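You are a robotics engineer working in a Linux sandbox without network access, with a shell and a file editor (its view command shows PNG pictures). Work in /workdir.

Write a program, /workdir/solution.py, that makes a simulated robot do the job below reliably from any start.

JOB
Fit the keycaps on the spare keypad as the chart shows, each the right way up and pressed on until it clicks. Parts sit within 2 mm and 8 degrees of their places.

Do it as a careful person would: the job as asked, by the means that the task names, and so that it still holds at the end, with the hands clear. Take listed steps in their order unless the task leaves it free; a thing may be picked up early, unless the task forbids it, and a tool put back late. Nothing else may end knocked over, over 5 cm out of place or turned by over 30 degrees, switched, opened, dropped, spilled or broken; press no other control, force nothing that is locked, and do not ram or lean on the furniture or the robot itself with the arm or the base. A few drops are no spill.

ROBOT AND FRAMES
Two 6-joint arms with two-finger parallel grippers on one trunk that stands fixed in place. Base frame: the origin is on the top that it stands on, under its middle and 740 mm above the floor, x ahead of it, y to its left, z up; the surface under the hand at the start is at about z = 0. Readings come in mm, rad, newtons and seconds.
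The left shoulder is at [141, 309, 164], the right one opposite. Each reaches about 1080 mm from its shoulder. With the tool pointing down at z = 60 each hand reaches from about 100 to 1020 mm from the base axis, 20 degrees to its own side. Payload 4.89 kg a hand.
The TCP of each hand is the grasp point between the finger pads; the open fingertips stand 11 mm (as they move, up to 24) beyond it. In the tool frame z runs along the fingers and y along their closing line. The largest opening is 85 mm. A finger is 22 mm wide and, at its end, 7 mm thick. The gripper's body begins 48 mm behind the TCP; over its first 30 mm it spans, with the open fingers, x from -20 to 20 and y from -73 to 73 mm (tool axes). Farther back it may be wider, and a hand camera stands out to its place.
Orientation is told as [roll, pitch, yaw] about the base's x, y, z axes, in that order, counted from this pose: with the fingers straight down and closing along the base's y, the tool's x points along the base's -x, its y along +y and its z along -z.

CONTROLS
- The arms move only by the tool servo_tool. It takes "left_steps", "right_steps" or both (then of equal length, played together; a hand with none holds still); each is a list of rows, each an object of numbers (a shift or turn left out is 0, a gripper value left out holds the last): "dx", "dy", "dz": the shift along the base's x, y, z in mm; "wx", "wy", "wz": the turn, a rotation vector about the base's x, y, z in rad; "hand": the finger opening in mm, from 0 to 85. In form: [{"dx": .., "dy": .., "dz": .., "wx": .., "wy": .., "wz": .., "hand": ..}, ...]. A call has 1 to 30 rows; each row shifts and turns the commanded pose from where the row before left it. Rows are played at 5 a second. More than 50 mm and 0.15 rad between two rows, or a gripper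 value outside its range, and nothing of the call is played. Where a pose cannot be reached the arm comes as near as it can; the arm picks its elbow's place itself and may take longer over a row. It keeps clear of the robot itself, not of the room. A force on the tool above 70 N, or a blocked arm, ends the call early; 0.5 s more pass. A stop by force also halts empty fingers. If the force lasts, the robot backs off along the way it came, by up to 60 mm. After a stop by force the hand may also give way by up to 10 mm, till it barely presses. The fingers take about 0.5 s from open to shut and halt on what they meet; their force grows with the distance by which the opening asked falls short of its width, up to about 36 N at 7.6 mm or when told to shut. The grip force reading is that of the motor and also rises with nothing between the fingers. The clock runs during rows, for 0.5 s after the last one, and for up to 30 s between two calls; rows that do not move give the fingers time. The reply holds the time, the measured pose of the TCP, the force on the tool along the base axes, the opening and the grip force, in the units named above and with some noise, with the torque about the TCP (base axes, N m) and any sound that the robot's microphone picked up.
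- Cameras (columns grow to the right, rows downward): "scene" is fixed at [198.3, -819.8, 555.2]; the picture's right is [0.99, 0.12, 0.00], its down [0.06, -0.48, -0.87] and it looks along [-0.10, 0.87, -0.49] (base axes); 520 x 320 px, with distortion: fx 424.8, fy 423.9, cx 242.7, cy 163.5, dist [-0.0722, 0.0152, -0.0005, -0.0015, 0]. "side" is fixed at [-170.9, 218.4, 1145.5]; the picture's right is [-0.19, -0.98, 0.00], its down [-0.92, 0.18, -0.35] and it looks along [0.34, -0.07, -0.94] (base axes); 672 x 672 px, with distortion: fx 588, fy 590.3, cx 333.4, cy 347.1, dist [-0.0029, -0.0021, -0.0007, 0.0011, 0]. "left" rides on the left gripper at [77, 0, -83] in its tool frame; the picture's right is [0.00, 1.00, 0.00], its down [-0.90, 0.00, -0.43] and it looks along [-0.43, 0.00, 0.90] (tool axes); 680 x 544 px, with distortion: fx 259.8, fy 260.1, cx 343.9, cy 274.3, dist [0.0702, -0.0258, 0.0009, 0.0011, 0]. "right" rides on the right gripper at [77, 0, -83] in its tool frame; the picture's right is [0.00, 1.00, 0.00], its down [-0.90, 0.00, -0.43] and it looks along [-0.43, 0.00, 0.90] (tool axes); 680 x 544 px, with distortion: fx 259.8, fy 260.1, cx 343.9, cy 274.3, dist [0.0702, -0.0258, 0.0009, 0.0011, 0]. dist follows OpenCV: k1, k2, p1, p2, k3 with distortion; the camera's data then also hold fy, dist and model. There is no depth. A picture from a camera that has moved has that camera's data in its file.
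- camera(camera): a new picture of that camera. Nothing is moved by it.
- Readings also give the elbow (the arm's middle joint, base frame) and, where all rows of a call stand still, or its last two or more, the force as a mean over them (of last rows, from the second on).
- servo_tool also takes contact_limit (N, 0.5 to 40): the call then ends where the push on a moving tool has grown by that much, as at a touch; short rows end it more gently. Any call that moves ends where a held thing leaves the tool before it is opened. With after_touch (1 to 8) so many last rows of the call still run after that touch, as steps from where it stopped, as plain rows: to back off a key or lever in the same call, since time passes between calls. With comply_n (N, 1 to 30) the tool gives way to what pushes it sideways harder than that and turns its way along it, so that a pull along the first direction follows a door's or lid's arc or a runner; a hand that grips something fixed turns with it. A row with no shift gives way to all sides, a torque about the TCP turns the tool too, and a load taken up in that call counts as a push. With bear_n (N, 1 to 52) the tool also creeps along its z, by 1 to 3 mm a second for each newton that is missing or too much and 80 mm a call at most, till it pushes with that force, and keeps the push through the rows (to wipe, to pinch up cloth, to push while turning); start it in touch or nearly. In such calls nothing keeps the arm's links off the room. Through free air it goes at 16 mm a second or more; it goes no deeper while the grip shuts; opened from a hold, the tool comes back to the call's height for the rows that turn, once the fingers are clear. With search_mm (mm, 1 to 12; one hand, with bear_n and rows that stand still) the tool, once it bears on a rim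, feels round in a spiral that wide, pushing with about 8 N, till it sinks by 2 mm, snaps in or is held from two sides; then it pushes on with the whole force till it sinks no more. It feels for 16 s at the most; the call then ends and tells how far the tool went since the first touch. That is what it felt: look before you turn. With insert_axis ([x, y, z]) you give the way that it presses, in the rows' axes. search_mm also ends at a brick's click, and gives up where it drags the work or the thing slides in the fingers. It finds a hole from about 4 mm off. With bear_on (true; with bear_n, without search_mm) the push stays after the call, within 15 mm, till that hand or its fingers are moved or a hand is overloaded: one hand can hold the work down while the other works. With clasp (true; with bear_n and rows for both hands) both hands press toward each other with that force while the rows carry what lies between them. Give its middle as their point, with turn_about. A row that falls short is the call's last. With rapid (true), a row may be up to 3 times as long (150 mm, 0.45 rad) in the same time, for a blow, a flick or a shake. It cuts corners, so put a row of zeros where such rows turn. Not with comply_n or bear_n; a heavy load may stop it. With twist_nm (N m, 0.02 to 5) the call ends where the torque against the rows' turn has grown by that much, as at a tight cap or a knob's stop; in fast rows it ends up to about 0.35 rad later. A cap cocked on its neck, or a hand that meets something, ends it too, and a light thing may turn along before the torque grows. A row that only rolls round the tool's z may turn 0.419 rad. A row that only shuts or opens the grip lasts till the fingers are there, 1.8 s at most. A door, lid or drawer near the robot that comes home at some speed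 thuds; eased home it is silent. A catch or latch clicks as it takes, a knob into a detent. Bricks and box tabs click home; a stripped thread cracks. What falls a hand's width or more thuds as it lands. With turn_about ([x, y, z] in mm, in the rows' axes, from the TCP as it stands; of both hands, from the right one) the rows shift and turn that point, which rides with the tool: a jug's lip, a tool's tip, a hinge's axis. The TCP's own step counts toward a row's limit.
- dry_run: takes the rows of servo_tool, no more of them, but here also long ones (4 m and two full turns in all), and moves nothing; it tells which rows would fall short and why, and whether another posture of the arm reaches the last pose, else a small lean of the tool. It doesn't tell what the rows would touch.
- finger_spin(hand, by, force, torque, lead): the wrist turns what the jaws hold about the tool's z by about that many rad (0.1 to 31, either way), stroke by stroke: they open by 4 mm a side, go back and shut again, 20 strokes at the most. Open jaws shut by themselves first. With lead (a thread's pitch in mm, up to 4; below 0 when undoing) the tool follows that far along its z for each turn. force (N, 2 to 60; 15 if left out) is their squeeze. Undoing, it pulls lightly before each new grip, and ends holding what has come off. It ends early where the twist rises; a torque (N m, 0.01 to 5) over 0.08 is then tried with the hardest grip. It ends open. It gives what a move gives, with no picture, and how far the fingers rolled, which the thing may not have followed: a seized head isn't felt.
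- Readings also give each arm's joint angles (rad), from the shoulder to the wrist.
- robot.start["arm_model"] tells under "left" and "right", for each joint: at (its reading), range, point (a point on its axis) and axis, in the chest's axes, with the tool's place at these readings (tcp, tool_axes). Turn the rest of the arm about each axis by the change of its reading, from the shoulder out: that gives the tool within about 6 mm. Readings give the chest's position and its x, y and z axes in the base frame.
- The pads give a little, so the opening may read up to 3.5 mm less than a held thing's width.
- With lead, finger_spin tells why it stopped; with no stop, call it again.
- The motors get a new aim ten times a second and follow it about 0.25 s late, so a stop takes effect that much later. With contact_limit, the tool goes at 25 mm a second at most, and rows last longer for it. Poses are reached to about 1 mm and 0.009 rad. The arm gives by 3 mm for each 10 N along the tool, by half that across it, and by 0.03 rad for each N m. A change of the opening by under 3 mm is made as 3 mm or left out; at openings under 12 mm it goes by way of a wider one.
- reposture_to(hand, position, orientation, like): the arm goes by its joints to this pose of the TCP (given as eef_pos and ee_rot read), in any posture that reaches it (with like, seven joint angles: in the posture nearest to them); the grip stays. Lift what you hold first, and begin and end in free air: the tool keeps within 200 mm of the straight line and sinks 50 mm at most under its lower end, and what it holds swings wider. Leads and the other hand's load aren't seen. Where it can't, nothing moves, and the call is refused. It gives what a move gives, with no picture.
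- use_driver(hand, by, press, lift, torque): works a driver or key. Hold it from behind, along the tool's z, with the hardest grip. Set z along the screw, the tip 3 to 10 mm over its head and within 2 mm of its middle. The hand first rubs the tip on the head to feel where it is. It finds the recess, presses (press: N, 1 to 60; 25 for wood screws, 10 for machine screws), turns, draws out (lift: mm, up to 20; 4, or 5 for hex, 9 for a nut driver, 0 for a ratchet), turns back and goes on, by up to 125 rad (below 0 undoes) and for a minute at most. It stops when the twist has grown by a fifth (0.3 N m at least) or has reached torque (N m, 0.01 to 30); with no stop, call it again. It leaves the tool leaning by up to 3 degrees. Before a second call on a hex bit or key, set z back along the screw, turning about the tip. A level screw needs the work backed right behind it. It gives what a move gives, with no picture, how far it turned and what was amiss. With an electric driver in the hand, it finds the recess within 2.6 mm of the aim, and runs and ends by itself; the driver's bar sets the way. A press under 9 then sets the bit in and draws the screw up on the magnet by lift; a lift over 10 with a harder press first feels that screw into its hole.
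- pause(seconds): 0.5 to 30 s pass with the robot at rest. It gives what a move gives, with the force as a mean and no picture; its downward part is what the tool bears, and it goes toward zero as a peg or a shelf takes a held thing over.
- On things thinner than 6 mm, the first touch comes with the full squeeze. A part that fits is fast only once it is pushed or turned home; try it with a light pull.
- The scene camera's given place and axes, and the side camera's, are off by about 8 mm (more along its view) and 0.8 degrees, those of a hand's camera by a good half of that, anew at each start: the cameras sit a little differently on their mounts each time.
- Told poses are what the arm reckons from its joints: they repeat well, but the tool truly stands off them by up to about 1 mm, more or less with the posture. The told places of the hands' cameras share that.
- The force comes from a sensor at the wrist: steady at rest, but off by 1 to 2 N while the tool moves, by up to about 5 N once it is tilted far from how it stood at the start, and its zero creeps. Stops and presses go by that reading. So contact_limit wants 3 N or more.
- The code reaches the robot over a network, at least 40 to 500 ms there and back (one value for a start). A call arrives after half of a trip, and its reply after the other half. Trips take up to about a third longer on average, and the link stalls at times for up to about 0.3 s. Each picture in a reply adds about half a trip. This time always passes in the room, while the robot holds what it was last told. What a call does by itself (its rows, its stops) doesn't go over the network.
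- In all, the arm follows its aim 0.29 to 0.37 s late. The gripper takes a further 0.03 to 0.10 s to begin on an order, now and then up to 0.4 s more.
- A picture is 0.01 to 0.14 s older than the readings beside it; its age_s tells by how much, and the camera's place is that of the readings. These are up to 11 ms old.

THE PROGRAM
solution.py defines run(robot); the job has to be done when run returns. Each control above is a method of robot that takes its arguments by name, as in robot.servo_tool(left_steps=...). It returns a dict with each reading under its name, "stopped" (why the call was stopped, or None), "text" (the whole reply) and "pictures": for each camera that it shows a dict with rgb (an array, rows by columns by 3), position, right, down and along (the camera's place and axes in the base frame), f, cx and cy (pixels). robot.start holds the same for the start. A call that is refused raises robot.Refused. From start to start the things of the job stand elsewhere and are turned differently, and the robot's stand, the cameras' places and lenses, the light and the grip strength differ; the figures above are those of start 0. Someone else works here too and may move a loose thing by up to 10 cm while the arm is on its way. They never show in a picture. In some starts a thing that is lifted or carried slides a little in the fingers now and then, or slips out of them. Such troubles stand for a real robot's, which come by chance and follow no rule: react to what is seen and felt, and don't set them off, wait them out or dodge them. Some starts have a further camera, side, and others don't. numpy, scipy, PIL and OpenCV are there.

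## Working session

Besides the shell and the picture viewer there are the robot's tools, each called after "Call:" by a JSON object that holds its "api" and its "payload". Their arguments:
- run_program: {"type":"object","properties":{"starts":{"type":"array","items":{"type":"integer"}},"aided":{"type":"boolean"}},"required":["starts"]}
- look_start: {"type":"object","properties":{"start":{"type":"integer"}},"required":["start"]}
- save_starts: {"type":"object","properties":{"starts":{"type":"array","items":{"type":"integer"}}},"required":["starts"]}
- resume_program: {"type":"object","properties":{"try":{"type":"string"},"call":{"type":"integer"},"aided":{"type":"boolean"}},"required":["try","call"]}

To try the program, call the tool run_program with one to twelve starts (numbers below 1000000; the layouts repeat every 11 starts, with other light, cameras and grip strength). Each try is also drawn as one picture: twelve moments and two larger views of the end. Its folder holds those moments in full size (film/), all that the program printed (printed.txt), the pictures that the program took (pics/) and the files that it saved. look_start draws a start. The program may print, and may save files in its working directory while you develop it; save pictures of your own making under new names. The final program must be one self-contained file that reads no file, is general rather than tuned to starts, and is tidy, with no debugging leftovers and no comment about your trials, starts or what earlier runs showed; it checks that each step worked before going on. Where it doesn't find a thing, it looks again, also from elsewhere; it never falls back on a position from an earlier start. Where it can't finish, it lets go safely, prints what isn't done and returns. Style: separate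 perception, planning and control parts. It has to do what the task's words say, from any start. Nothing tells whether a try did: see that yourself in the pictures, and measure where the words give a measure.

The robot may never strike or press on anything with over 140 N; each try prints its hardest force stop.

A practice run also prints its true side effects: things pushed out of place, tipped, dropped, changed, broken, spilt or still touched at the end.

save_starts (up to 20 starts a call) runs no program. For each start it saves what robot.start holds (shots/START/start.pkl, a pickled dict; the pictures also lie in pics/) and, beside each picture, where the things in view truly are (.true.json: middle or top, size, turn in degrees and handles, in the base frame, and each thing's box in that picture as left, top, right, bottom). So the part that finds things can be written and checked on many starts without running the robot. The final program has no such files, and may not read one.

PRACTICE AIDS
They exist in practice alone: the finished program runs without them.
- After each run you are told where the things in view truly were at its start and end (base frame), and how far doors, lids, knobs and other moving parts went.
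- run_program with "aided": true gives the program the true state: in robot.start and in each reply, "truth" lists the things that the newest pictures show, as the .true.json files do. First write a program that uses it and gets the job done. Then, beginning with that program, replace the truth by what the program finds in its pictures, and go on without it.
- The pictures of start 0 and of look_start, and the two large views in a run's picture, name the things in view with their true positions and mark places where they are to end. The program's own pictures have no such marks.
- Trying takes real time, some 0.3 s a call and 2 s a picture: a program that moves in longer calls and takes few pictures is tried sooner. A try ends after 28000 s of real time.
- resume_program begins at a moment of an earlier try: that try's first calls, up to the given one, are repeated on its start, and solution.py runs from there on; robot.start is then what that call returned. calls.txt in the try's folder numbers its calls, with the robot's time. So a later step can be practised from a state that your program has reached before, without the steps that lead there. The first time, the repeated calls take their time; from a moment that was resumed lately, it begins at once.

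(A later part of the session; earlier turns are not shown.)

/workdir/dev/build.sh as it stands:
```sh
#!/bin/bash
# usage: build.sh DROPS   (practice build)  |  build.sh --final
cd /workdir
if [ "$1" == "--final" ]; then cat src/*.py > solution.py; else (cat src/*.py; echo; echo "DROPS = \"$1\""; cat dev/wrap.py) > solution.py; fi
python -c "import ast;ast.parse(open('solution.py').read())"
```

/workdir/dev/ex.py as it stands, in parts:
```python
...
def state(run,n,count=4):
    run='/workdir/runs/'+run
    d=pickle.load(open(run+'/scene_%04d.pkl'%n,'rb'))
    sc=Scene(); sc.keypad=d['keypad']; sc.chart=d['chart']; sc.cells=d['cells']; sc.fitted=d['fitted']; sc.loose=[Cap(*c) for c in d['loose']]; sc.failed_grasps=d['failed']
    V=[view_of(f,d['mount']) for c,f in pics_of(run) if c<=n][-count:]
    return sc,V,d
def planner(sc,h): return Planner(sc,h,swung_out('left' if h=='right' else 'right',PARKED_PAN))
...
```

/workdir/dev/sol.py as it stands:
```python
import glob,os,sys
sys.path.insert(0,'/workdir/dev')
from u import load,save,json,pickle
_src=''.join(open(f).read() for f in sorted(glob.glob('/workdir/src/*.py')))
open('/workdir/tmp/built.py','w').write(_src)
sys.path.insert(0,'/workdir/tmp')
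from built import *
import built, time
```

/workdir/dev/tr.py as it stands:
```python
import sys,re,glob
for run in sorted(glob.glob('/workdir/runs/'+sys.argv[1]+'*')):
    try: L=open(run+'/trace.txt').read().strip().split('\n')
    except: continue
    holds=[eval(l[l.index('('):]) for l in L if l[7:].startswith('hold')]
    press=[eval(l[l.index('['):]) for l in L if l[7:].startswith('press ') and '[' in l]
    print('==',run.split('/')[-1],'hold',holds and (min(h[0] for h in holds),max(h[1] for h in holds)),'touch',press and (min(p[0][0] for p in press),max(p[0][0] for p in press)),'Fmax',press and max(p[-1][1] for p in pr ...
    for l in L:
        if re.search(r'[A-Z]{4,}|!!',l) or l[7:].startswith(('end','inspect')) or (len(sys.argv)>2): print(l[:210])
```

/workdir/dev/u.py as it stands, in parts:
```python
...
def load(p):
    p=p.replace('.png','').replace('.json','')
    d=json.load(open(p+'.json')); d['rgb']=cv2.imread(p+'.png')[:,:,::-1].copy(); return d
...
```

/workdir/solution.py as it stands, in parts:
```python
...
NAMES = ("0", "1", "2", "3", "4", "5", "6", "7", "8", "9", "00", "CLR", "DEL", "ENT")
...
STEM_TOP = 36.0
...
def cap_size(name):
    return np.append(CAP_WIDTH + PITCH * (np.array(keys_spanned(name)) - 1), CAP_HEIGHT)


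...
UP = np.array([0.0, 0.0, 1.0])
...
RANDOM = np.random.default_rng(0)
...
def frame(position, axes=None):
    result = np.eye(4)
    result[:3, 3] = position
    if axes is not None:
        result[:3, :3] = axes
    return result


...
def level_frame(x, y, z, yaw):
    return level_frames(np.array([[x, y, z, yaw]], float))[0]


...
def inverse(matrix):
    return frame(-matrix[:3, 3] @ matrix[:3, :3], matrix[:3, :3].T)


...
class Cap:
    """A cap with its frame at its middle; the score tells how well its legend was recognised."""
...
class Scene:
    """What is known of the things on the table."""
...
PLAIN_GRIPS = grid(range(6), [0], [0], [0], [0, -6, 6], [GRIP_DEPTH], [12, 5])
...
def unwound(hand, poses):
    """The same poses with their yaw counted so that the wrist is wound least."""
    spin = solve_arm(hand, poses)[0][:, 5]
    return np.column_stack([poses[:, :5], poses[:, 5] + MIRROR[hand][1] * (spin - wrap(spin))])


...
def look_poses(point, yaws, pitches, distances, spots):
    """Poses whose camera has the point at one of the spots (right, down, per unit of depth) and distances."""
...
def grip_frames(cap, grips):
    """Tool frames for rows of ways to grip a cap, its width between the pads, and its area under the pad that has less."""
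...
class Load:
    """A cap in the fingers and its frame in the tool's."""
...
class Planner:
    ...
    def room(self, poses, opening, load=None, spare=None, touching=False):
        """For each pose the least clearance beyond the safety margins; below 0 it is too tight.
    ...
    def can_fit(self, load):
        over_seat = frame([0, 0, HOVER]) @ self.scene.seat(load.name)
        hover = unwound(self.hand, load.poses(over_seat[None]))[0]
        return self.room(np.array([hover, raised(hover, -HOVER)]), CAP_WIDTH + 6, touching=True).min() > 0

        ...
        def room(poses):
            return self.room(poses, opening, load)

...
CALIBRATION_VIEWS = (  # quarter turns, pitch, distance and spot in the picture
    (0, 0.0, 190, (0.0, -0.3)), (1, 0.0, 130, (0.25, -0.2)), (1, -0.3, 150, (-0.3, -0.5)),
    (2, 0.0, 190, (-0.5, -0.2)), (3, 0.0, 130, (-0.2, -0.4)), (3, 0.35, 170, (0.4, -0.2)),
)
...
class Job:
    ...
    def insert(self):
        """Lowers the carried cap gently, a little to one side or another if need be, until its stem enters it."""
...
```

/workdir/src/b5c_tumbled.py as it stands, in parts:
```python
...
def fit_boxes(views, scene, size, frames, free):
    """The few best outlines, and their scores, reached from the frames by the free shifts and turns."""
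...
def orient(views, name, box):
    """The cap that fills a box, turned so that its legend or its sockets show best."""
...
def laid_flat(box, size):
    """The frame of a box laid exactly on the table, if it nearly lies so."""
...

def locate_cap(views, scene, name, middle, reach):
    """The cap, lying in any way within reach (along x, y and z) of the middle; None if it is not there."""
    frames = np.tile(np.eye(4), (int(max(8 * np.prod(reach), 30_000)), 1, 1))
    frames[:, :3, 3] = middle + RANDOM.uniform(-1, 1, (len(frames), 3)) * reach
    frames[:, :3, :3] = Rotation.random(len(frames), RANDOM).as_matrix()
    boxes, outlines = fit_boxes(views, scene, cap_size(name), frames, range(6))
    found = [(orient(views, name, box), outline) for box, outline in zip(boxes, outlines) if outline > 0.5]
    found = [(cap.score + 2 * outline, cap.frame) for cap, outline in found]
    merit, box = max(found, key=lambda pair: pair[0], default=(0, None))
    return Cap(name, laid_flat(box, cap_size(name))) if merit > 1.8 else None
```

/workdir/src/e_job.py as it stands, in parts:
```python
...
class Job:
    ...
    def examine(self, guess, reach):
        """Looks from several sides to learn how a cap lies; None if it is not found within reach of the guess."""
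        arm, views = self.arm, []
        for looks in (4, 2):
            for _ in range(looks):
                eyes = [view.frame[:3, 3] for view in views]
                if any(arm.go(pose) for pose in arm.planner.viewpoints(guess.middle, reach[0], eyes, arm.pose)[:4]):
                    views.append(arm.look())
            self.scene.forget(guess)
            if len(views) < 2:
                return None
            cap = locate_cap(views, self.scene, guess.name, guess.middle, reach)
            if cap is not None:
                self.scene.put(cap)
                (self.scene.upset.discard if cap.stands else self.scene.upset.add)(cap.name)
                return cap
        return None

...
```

```bash
cd /workdir && python dev/tr.py 029 | cut -c1-230 | grep -v REFUSED | grep -v "SET DOWN" | head -120
```

```text
== 029_start113 hold (0.95, 1.3) touch (1.2, 2.0) Fmax 23.1
 102 l DELIBERATE DROP M 6 [ 69.4 -39.7  13.6]
 108 l SEARCHED table 6 [ 66.4 -82.8  61.4] ['6(0.99) [ 66.3 -34.9   7. ] tilt 0']
 335 l take CLR(0.98) [37.1 76.7  7. ] tilt 0 rpy [   0.   -15.  -141.9] INDIRECT 55 w 20.0 20.0 
 392 l EXAMINE 6 [ 66.  -34.4   7. ] (15, 15, 6) -> 6(1.00) [ 66.5 -34.3   7. ] tilt 0
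 406 l take 6(0.99) [ 66.2 -34.    7. ] tilt 0 rpy [ -0.   30.  -17.5] INDIRECT 96 w 20.0 20.0 
 510 r DELIBERATE DROP M 8 [67.7 39.7 23.5]
 534 r EXAMINE 8 [75.1 31.9 10. ] (15, 15, 6) -> 8(1.00) [75. 31. 10.] tilt 90
 534 r SEARCHED table 8 [63.3 76.7 76.2] ['8(1.00) [75. 31. 10.] tilt 90']
 595 r DELIBERATE DROP M 4 [ 70.1 -34.5  25.2]
 616 r EXAMINE 4 [161.6  -0.1  38. ] (85, 85, 12) -> None
 637 r EXAMINE 4 [ 71.2 -27.4  10. ] (15, 15, 6) -> 4(1.00) [ 70.5 -27.8  10. ] tilt 90
 637 r SEARCHED table 4 [ 99.  -65.9  72.5] ['4(1.00) [ 70.5 -27.8  10. ] tilt 90']
 651 r take 3(0.98) [  9.9 306.4   7. ] tilt 0 rpy [  0.  -15.   98.3] INDIRECT 56 w 20.0 20.0 
 706 r EXAMINE 4 [ 70.5 -27.8  10. ] (15, 15, 6) -> 4(1.00) [ 70.5 -27.8  10. ] tilt 90
 719 r take 4(1.00) [ 70.5 -27.8  10. ] tilt 90 rpy [ 0.  30.  -4.1] INDIRECT 246 w 20.0 20.0 
 741 r EXAMINE 4 [ 100. -120.   10.] (15, 15, 6) -> 4(1.00) [ 100.1 -119.9   10. ] tilt 90
 753 r take 4(1.00) [ 100.1 -119.9   10. ] tilt 90 rpy [  0.  -37.  179.2] INDIRECT 87 w 20.0 20.0 
 777 r EXAMINE 4 [ 160. -150.    7.] (15, 15, 6) -> 4(1.00) [ 159.4 -149.5    7. ] tilt 0
 824 r EXAMINE 8 [75. 31. 10.] (15, 15, 6) -> 8(1.00) [75.  30.9 10. ] tilt 90
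 837 r take 8(1.00) [75.  30.9 10. ] tilt 90 rpy [-10.5 -26.5 193.3] INDIRECT 385 w 25.2 26.0 
 861 r EXAMINE 8 [100. 120.  10.] (15, 15, 6) -> 8(1.00) [ 86.7 118.4  10. ] tilt 90
 876 r take 8(1.00) [ 86.7 118.4  10. ] tilt 90 rpy [  0. -37. 232.] INDIRECT 87 w 20.0 20.0 
 904 r EXAMINE 8 [130. 180.   7.] (15, 15, 6) -> 8(1.00) [130.1 180.6   7. ] tilt 0
 938 r inspect [] worst (0.99, 0.2)
 940 r end 1784.3 missing []
== 029_start114 hold (0.97, 0.8) touch (1.6, 1.8) Fmax 38.7
  98 l DELIBERATE DROP M 00 [ 71.2 -32.1  22.5]
 104 l SEARCHED table 00 [ 43.7 -73.4  64.2] ['00(0.99) [ 68.9 -27.1   7. ] tilt 0']
 188 l !! Dropped in fit ENT slipped out of the fingers [ 245.  -150.5   81.3    0.    -0.    -0.1]
 206 l EXAMINE ENT [ 265.7 -146.     7. ] (15, 15, 6) -> ENT(1.00) [ 265.9 -146.5    7. ] tilt 179
 206 l SEARCHED table ENT [ 245.  -150.5   81.3] ['ENT(1.00) [ 265.9 -146.5    7. ] tilt 179']
 272 l LOOK 5(0.99) [ 167.3 -315.     7. ] tilt 0 -> None
 277 l SEARCHED table 5 [ 167.3 -315.     7. ] ['5(0.99) [ 224.8 -369.1    7. ] tilt 0']
 300 l DELIBERATE DROP M 5 [71.3 29.1 23.2]
 323 l EXAMINE 5 [161.8   0.1  38. ] (85, 85, 12) -> None
 326 l SEARCHED table 5 [104.5  34.7  78.9] ['5(0.99) [64.6 27.   7. ] tilt 0']
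 404 l take 6(0.99) [ 8.3 74.   7. ] tilt 0 rpy [   0.   -15.  -115.7] INDIRECT 55 w 20.2 20.0 
 461 l take CLR(0.99) [72.5 71.1  7. ] tilt 0 rpy [-12.   0. -31.] INDIRECT 130 w 20.9 21.2 
 512 l EXAMINE ENT [ 265.9 -146.5    7. ] (15, 15, 6) -> ENT(1.00) [ 265.7 -147.     7. ] tilt 179
 523 l take ENT(1.00) [ 265.7 -147.     7. ] tilt 179 rpy [  0. -37.  40.] INDIRECT 238 w 44.6 45.0 
 545 l EXAMINE ENT [ 250. -210.   10.] (15, 15, 6) -> ENT(1.00) [ 249.7 -209.6   10. ] tilt 90
 555 l take ENT(1.00) [ 249.7 -209.6   10. ] tilt 90 rpy [  0.   45.  -89.9] INDIRECT 112 w 44.6 45.0 
 575 l EXAMINE ENT [ 250. -270.    7.] (15, 15, 6) -> ENT(1.00) [ 249.7 -269.2    7. ] tilt 0
 623 l EXAMINE 00 [ 68.5 -27.4   7. ] (15, 15, 6) -> 00(1.00) [ 68.7 -27.    7. ] tilt 0
 632 l DRAG from call 624 [ 69.  -26.7   7. ] 00(0.99) [ 69.  -26.7   7. ] tilt 0 rpy [ 36.9  39.8 -31.2] None None
 753 r EXAMINE 00 [ 69.  -26.7   7. ] (15, 15, 6) -> 00(1.00) [ 69.5 -27.4   7. ] tilt 0
 770 r DRAG from call 758 [ 69.2 -27.    7. ] 00(0.99) [ 55.6 -64.8   7. ] tilt 0 rpy [  1.5 -41.3 157.6] ('stopped in row 6 (right hand): the force on the tool changed', [76.7, -34.8, 39.3]) [(-24.1, 5.9, None
 788 r EXAMINE 00 [ 55.6 -64.8   7. ] (15, 15, 6) -> 00(1.00) [ 56.9 -63.2   7. ] tilt 0
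 803 r take 00(0.99) [ 56.3 -63.2   7. ] tilt 0 rpy [  0.  -15.  140.2] INDIRECT 65 w 20.2 20.0 
 860 r EXAMINE 5 [63.7 27.2  7. ] (15, 15, 6) -> 5(1.00) [64.2 26.9  7. ] tilt 0
 873 r DRAG from call 863 [64.  26.7  7. ] 5(0.99) [57.3 66.2  7. ] tilt 0 rpy [-8.4 45.4 75.2] ('stopped in row 9 (right hand): the force on the tool changed', [68.2, 33.4, 38.6]) [(-24.8, 4.6, None)]
 892 r EXAMINE 5 [57.3 66.2  7. ] (15, 15, 6) -> 5(1.00) [56.8 67.8  7. ] tilt 0
 907 r take 5(0.99) [56.6 67.6  7. ] tilt 0 rpy [ 0. 15. 77.] INDIRECT 68 w 20.2 20.0 
 948 r inspect [] worst (0.99, 0.2)
 950 r end 1431.2 missing []
== 029_start117 hold (0.96, 1.2) touch (1.3, 1.9) Fmax 36.3
 260 l DELIBERATE DROP M 00 [ 69.5 -33.   15.1]
 266 l SEARCHED table 00 [ 48.4 -76.1  58.7] ['00(0.97) [ 68.5 -17.8   7. ] tilt 0']
 323 l DELIBERATE DROP M 2 [68.3 34.5 24.9]
 329 l SEARCHED table 2 [76.9 61.3 83. ] ['2(0.98) [64.2 22.4  7. ] tilt 0']
 410 l EXAMINE 00 [ 68.5 -17.8   7. ] (15, 15, 6) -> 00(1.00) [ 68.6 -18.6   7. ] tilt 0
 419 l DRAG from call 411 [ 68.3 -18.3   7. ] 00(0.99) [ 68.3 -18.3   7. ] tilt 0 rpy [39.8 44.6 -7.5] None None
 435 l EXAMINE 2 [64.2 22.4  7. ] (15, 15, 6) -> 2(1.00) [64.4 22.5  7. ] tilt 0
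 446 l DRAG from call 436 [64.6 22.8  7. ] 2(0.99) [57.9 61.9  7. ] tilt 0 rpy [   2.   -39.4 -137.1] ('stopped in row 7 (left hand): the force on the tool changed ', [74.5, 26.6, 39.4]) [(-24.0, 4.4, None)]
 466 l EXAMINE 2 [57.9 61.9  7. ] (15, 15, 6) -> 2(1.00) [58.4 60.7  7. ] tilt 0
 483 l take 2(0.99) [58.  60.8  7. ] tilt 0 rpy [  0.  -15.  -74.4] INDIRECT 70 w 19.8 20.0 
 675 r EXAMINE 00 [ 69.  -18.6   7. ] (15, 15, 6) -> 00(1.00) [ 68.6 -18.7   7. ] tilt 0
 690 r DRAG from call 680 [ 68.4 -18.7   7. ] 00(0.99) [ 61.5 -57.8   7. ] tilt 0 rpy [ 10.6  48.8 -30. ] ('stopped in row 8 (right hand): the force on the tool changed', [78.1, -22.8, 38.1]) [(-25.3, 2.3, None
 708 r EXAMINE 00 [ 61.5 -57.8   7. ] (15, 15, 6) -> 00(1.00) [ 60.8 -56.7   7. ] tilt 0
 723 r take 00(0.98) [ 61.1 -57.    7. ] tilt 0 rpy [  0.  -15.  136.3] INDIRECT 81 w 19.8 20.0 
 770 r inspect [] worst (0.99, 0.1)
 772 r end 1314.0 missing []
== 029_start118 hold (0.97, 1.1) touch (1.5, 2.0) Fmax 23.3
 166 l DELIBERATE DROP M CLR [72.9 32.7 24.7]
 187 l EXAMINE CLR [162.   -0.2  38. ] (85, 85, 12) -> None
 190 l SEARCHED table CLR [90.6 55.7 81.9] ['CLR(0.96) [58. 13.  7.] tilt 0']
 311 l DELIBERATE DROP M 3 [ 68.8 -38.   19.8]
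 317 l SEARCHED table 3 [ 73.8 -84.9  64.8] ['3(0.99) [ 66.1 -28.6   7. ] tilt 0']
 456 l EXAMINE 3 [ 66.1 -28.6   7. ] (15, 15, 6) -> 3(1.00) [ 66.  -28.7   7. ] tilt 0
 472 l take 3(0.99) [ 65.8 -28.9   7. ] tilt 0 rpy [-8.2 28.3 -6.6] INDIRECT 158 w 20.9 23.6 
 529 l EXAMINE CLR [58. 13.  7.] (15, 15, 6) -> CLR(1.00) [58.2 12.4  7. ] tilt 0
 547 l EXAMINE CLR [58.2 12.4  7. ] (15, 15, 6) -> CLR(1.00) [58.1 12.2  7. ] tilt 0
 548 l DRAG from call 547 [58.1 12.2  7. ] CLR(1.00) [58.1 12.2  7. ] tilt 0 rpy [   0.3  -31.7 -149.9] None None
 613 r DELIBERATE DROP M 4 [ 69.8 -31.5  16.5]
 640 r EXAMINE 4 [161.7  -0.1  38. ] (85, 85, 12) -> None
 643 r SEARCHED table 4 [101.1 -20.   72.9] ['4(0.99) [ 61.8 -37.3   7. ] tilt 0']
 689 r EXAMINE 4 [ 61.8 -37.3   7. ] (15, 15, 6) -> 4(1.00) [ 62.2 -38.1   7. ] tilt 0
 703 r take 4(0.98) [ 61.4 -38.    7. ] tilt 0 rpy [ -5.2  30.4 -14.4] INDIRECT 140 w 20.5 24.8 
 756 r EXAMINE CLR [57.1 12.4  7. ] (15, 15, 6) -> CLR(1.00) [57.8 12.5  7. ] tilt 0
 768 r DRAG from call 756 [57.8 12.5  7. ] CLR(1.00) [57.2 53.   7. ] tilt 0 rpy [-0.2 51.3 88.1] ('stopped in row 8 (right hand): the force on the tool changed', [71.2, 25.9, 37.5]) [(-25.9, 4.6, None)]
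 792 r EXAMINE CLR [57.2 53.   7. ] (15, 15, 6) -> None
 795 r SEARCHED table CLR [57.2 53.   7. ] ['CLR(0.97) [57.2 14.8  7. ] tilt 0']
 823 l EXAMINE CLR [57.2 14.8  7. ] (15, 15, 6) -> CLR(1.00) [58.1 14.   7. ] tilt 0
 825 l DRAG from call 824 [57.6 14.1  7. ] CLR(0.98) [57.6 14.1  7. ] tilt 0 rpy [   0.4  -31.5 -150.3] None None
 841 l EXAMINE CLR [57.6 14.1  7. ] (15, 15, 6) -> CLR(1.00) [58.1 14.   7. ] tilt 0
 842 l DRAG from call 841 [58.1 14.   7. ] CLR(1.00) [58.1 14.   7. ] tilt 0 rpy [   0.1  -31.7 -149.8] None None
 864 r EXAMINE CLR [58.1 14.   7. ] (15, 15, 6) -> CLR(1.00) [57.8 14.5  7. ] tilt 0
 880 r DRAG from call 864 [57.8 14.5  7. ] CLR(1.00) [57.8 55.3  7. ] tilt 0 rpy [-0.5 51.2 87.3] ('stopped in row 7 (right hand): the force on the tool changed', [71.3, 27.6, 37.4]) [(-26.0, 4.7, None)]
 902 r EXAMINE CLR [57.8 55.3  7. ] (15, 15, 6) -> None
 905 r SEARCHED table CLR [57.8 55.3  7. ] ['CLR(0.92) [52.3 16.4  7. ] tilt 0']
 929 l EXAMINE CLR [52.3 16.4  7. ] (15, 15, 6) -> CLR(1.00) [54.2 17.7  7. ] tilt 0
 934 l LOOK CLR(1.00) [54.2 17.7  7. ] tilt 0 -> CLR(0.91) [53.6 16.6  7. ] tilt 0
 935 l DRAG from call 934 [53.6 16.6  7. ] CLR(0.91) [53.6 16.6  7. ] tilt 0 rpy [  -0.2  -17.1 -120. ] None None
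 957 l EXAMINE CLR [53.6 16.6  7. ] (15, 15, 6) -> None
 957 l LOOK CLR(0.91) [53.6 16.6  7. ] tilt 0 -> None
 962 l SEARCHED table CLR [53.6 16.6  7. ] ['CLR(0.88) [52.8 17.   7. ] tilt 0']
 992 r EXAMINE CLR [52.8 17.   7. ] (15, 15, 6) -> CLR(1.00) [54.9 17.6  7. ] tilt 0
 993 r DRAG from call 992 [54.9 17.6  7. ] CLR(1.00) [54.9 17.6  7. ] tilt 0 rpy [  0.2 -17.4 119.9] None None
 997 r DRAG from call 996 [52.7 16.6  7. ] CLR(0.94) [52.7 16.6  7. ] tilt 0 rpy [ -0.3 -17.1 120. ] None None
 999 r end 1530.5 missing ['CLR']
```

```bash
cd /workdir && cat > tmp/mc7.py <<'EOF'
import sys; sys.path.insert(0,'/workdir/dev')
from ex import *
np.set_printoptions(precision=1,suppress=True,linewidth=200)
d=pickle.load(open(sorted(glob.glob('/workdir/runs/029_start113/scene_*.pkl'))[0],'rb'))
for x,y,cx in ((168,-8,353),(168,-108,254),(168,92,280),(168,-208,330),(168,192,330),(168,192,260),(168,-208,260),(268,-8,400),(268,192,400),(218,-158,330)):
    sc=Scene(); sc.cells=d['cells']; sc.keypad=d['keypad'].copy(); sc.keypad[:2,3]=x,y
    sc.chart=d['chart'].copy(); sc.chart[:2,3]=cx,y-40*np.sign(y)*(-1)
    out=[]
    for h in('left','right'):
        P=planner(sc,h); n=[]
        for farther in (1,1.25):
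            k=0
            for quarter,pitch,distance,spot in CALIBRATION_VIEWS:
                poses=unwound(h,look_poses(sc.keypad[:3,3]+STEM_TOP*UP,quarter*np.pi/2+np.array([-.4,0,.4]),[pitch],[distance*farther],[spot]))
                k+=(P.room(poses,32)>3).any()
            n.append(int(k))
        fits=[]
        for name in NAMES:
            cap=Cap(name,level_frame(150,0,7,0)); grips=PLAIN_GRIPS[(PLAIN_GRIPS[:,4]==0)&(PLAIN_GRIPS[:,6]==12)&np.isin(PLAIN_GRIPS[:,0],(0,1,3,4))]
            fr=grip_frames(cap,grips)[0]
            fits.append(sum(P.can_fit(Load(name,inverse(f)@cap.frame)) for f in fr))
        out.append((h,n,''.join(map(str,fits))))
    print(x,y,cx,out)
EOF
OMP_NUM_THREADS=1 timeout 300 python tmp/mc7.py; dev/build.sh --final; python -m pyflakes solution.py 2>&1 | head; python - <<'EOF'
import ast,re,collections
s=open('/workdir/solution.py').read(); t=ast.parse(s)
names=set()
for n in ast.walk(t):
    if isinstance(n,(ast.FunctionDef,ast.ClassDef)): names.add(n.name)
    if isinstance(n,ast.Name) and isinstance(n.ctx,ast.Store): names.add(n.id)
    if isinstance(n,ast.Attribute) and isinstance(n.ctx,ast.Store): names.add(n.attr)
    if isinstance(n,ast.alias): names.add((n.asname or n.name).split('.')[0])
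    if isinstance(n,ast.arg): names.add(n.arg)
c=collections.Counter(re.findall(r'\w+',s))
print('once:',[n for n in names if c[n]<2])
L=s.split('\n'); print(len(L),'lines; longest',max(map(len,L)))
for i,l in enumerate(L):
    if (l.startswith(('# ----','# ====','def ','class ','@'))) and i>2 and not L[i-1].startswith(('#','@')) and not(L[i-1]==''and L[i-2]==''): print(i+1,l[:50],'|',L[i-2][:30])
EOF
```

```text
168 -8 353 [('left', [6, 6], '24444444442444'), ('right', [6, 6], '24444444442444')]
168 -108 254 [('left', [6, 6], '44444444444444'), ('right', [5, 6], '44444444444444')]
168 92 280 [('left', [6, 6], '44444444444444'), ('right', [6, 6], '44444444444444')]
168 -208 330 [('left', [5, 6], '44444444444444'), ('right', [4, 4], '44404444440300')]
168 192 330 [('left', [6, 6], '00443444444444'), ('right', [6, 6], '44444444444444')]
168 192 260 [('left', [6, 6], '00443444444444'), ('right', [6, 6], '44444444444444')]
168 -208 260 [('left', [5, 6], '44444444444444'), ('right', [4, 4], '44404444440300')]
268 -8 400 [('left', [6, 6], '44444444444444'), ('right', [6, 6], '44444444444444')]
268 192 400 [('left', [6, 6], '44444444444444'), ('right', [6, 6], '44444444444444')]
218 -158 330 [('left', [6, 6], '44444444444444'), ('right', [5, 5], '44444444444444')]
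python3.13: No module named pyflakes
once: []
1847 lines; longest 129
25 # ================================================ | from scipy.special import ndtr
436 # ---- The chart ---- |     return None
710 class Scene: | # ============================
```

```bash
cd /workdir && python - <<'EOF'
p='src/b5c_tumbled.py'; s=open(p).read()
old=s[s.index('def locate_cap('):]
new='''def locate_cap(views, scene, guess, reach):
    """The cap, lying in any way within reach (along x, y and z) of the guess; None if it is not there."""
    size, frames = cap_size(guess.name), np.tile(np.eye(4), (int(max(8 * np.prod(reach), 30_000)), 1, 1))
    frames[:, :3, 3] = guess.middle + RANDOM.uniform(-1, 1, (len(frames), 3)) * reach
    frames[:, :3, :3] = Rotation.random(len(frames), RANDOM).as_matrix()
    boxes, outlines = fit_boxes(views, scene, size, frames, range(6))
    found = [(orient(views, guess.name, box), outline) for box, outline in zip(boxes, outlines) if outline > 0.5]
    found = [(cap.score + 2 * outline, cap.frame) for cap, outline in found]
    merit, box = max(found, key=lambda pair: pair[0], default=(0, None))
    return Cap(guess.name, laid_flat(box, size), guess.score) if merit > 1.8 else None
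'''
s=s.replace(old,new); open(p,'w').write(s)
p='src/e_job.py'; s=open(p).read()
old='locate_cap(views, self.scene, guess.name, guess.middle, reach)'; assert old in s
s=s.replace(old,'locate_cap(views, self.scene, guess, reach)'); open(p,'w').write(s)
p='src/b3_keypad.py'; s=open(p).read(); open(p,'w').write(s.rstrip('\n')+'\n\n\n')
EOF
dev/build.sh --final; grep -n -B4 -A1 -E "^# (----|====)" solution.py | grep -v "^--" | cut -c1-60 | awk 'length($0)<8 || /# (----|====)/' | tr '\n' '|' | cut -c1-1500; echo; cd dev; cat > ../tmp/t1.py <<'EOF'
import sys; sys.path.insert(0,'/workdir/dev')
from ex import *
sc,V,d=state('029_start114',206,4); n,m,r=d['guess']; sc.loose=[c for c in sc.loose if c.name!=n]
c=locate_cap(V,sc,Cap(n,frame(m),0.9),r); print(c.name,c.middle,c.frame[2,2],c.score)
EOF
python ../tmp/t1.py; cd ..; cp -r src bak/src030; md5sum solution.py
```

```text
24-|25:# =======================================================|27:# =======================================================|28-|64-|65-|66:# =======================================================|68:# =======================================================|69-|172-|173-|174:# ======================================================|176:# ======================================================|177-|286-|287-|288:# ---- The legends ----|289-|345-|346-|347:# ---- The keypad ----|348-|435-|436-|437:# ---- The chart ----|438-|481-|482-|483:# ---- The loose caps ----|484-|598-|599-|600:# ---- Caps that have tumbled ----|601-|705:# ======================================================|707:# ======================================================|708-|837-|838-|839:# ======================================================|841:# ======================================================|842-|1282-|1283-|1284-|1285:# =====================================================|1287:#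 =====================================================|1288-|1436-|1437-|1438:# =====================================================|1440:# =====================================================|1441-|

ENT [ 265.95 -146.59    7.  ] -1.0000000000000002 0.9
eb175080b2cba5249af46b0afa23084c  solution.py
```

```bash
cd /workdir && python - <<'EOF'
import glob
F=sorted(glob.glob('src/*.py'))
for f in F:
    s=open(f).read().strip('\n')
    open(f,'w').write(s+('\n' if f==F[-1] else '\n\n\n'))
EOF
dev/build.sh --final; python -c "
import re;s=open('/workdir/solution.py').read();print(len(re.findall(r'\n\n\n\n',s)), len(re.findall(r' +\n',s)), s.count('open('), s.count('trace'), s.count('truth'))"; rm -rf bak/src030; cp -r src bak/src030; md5sum solution.py
```

```text
0 0 0 1 0
8629c4a01c25f90e433b9f77730e8448  solution.py
```

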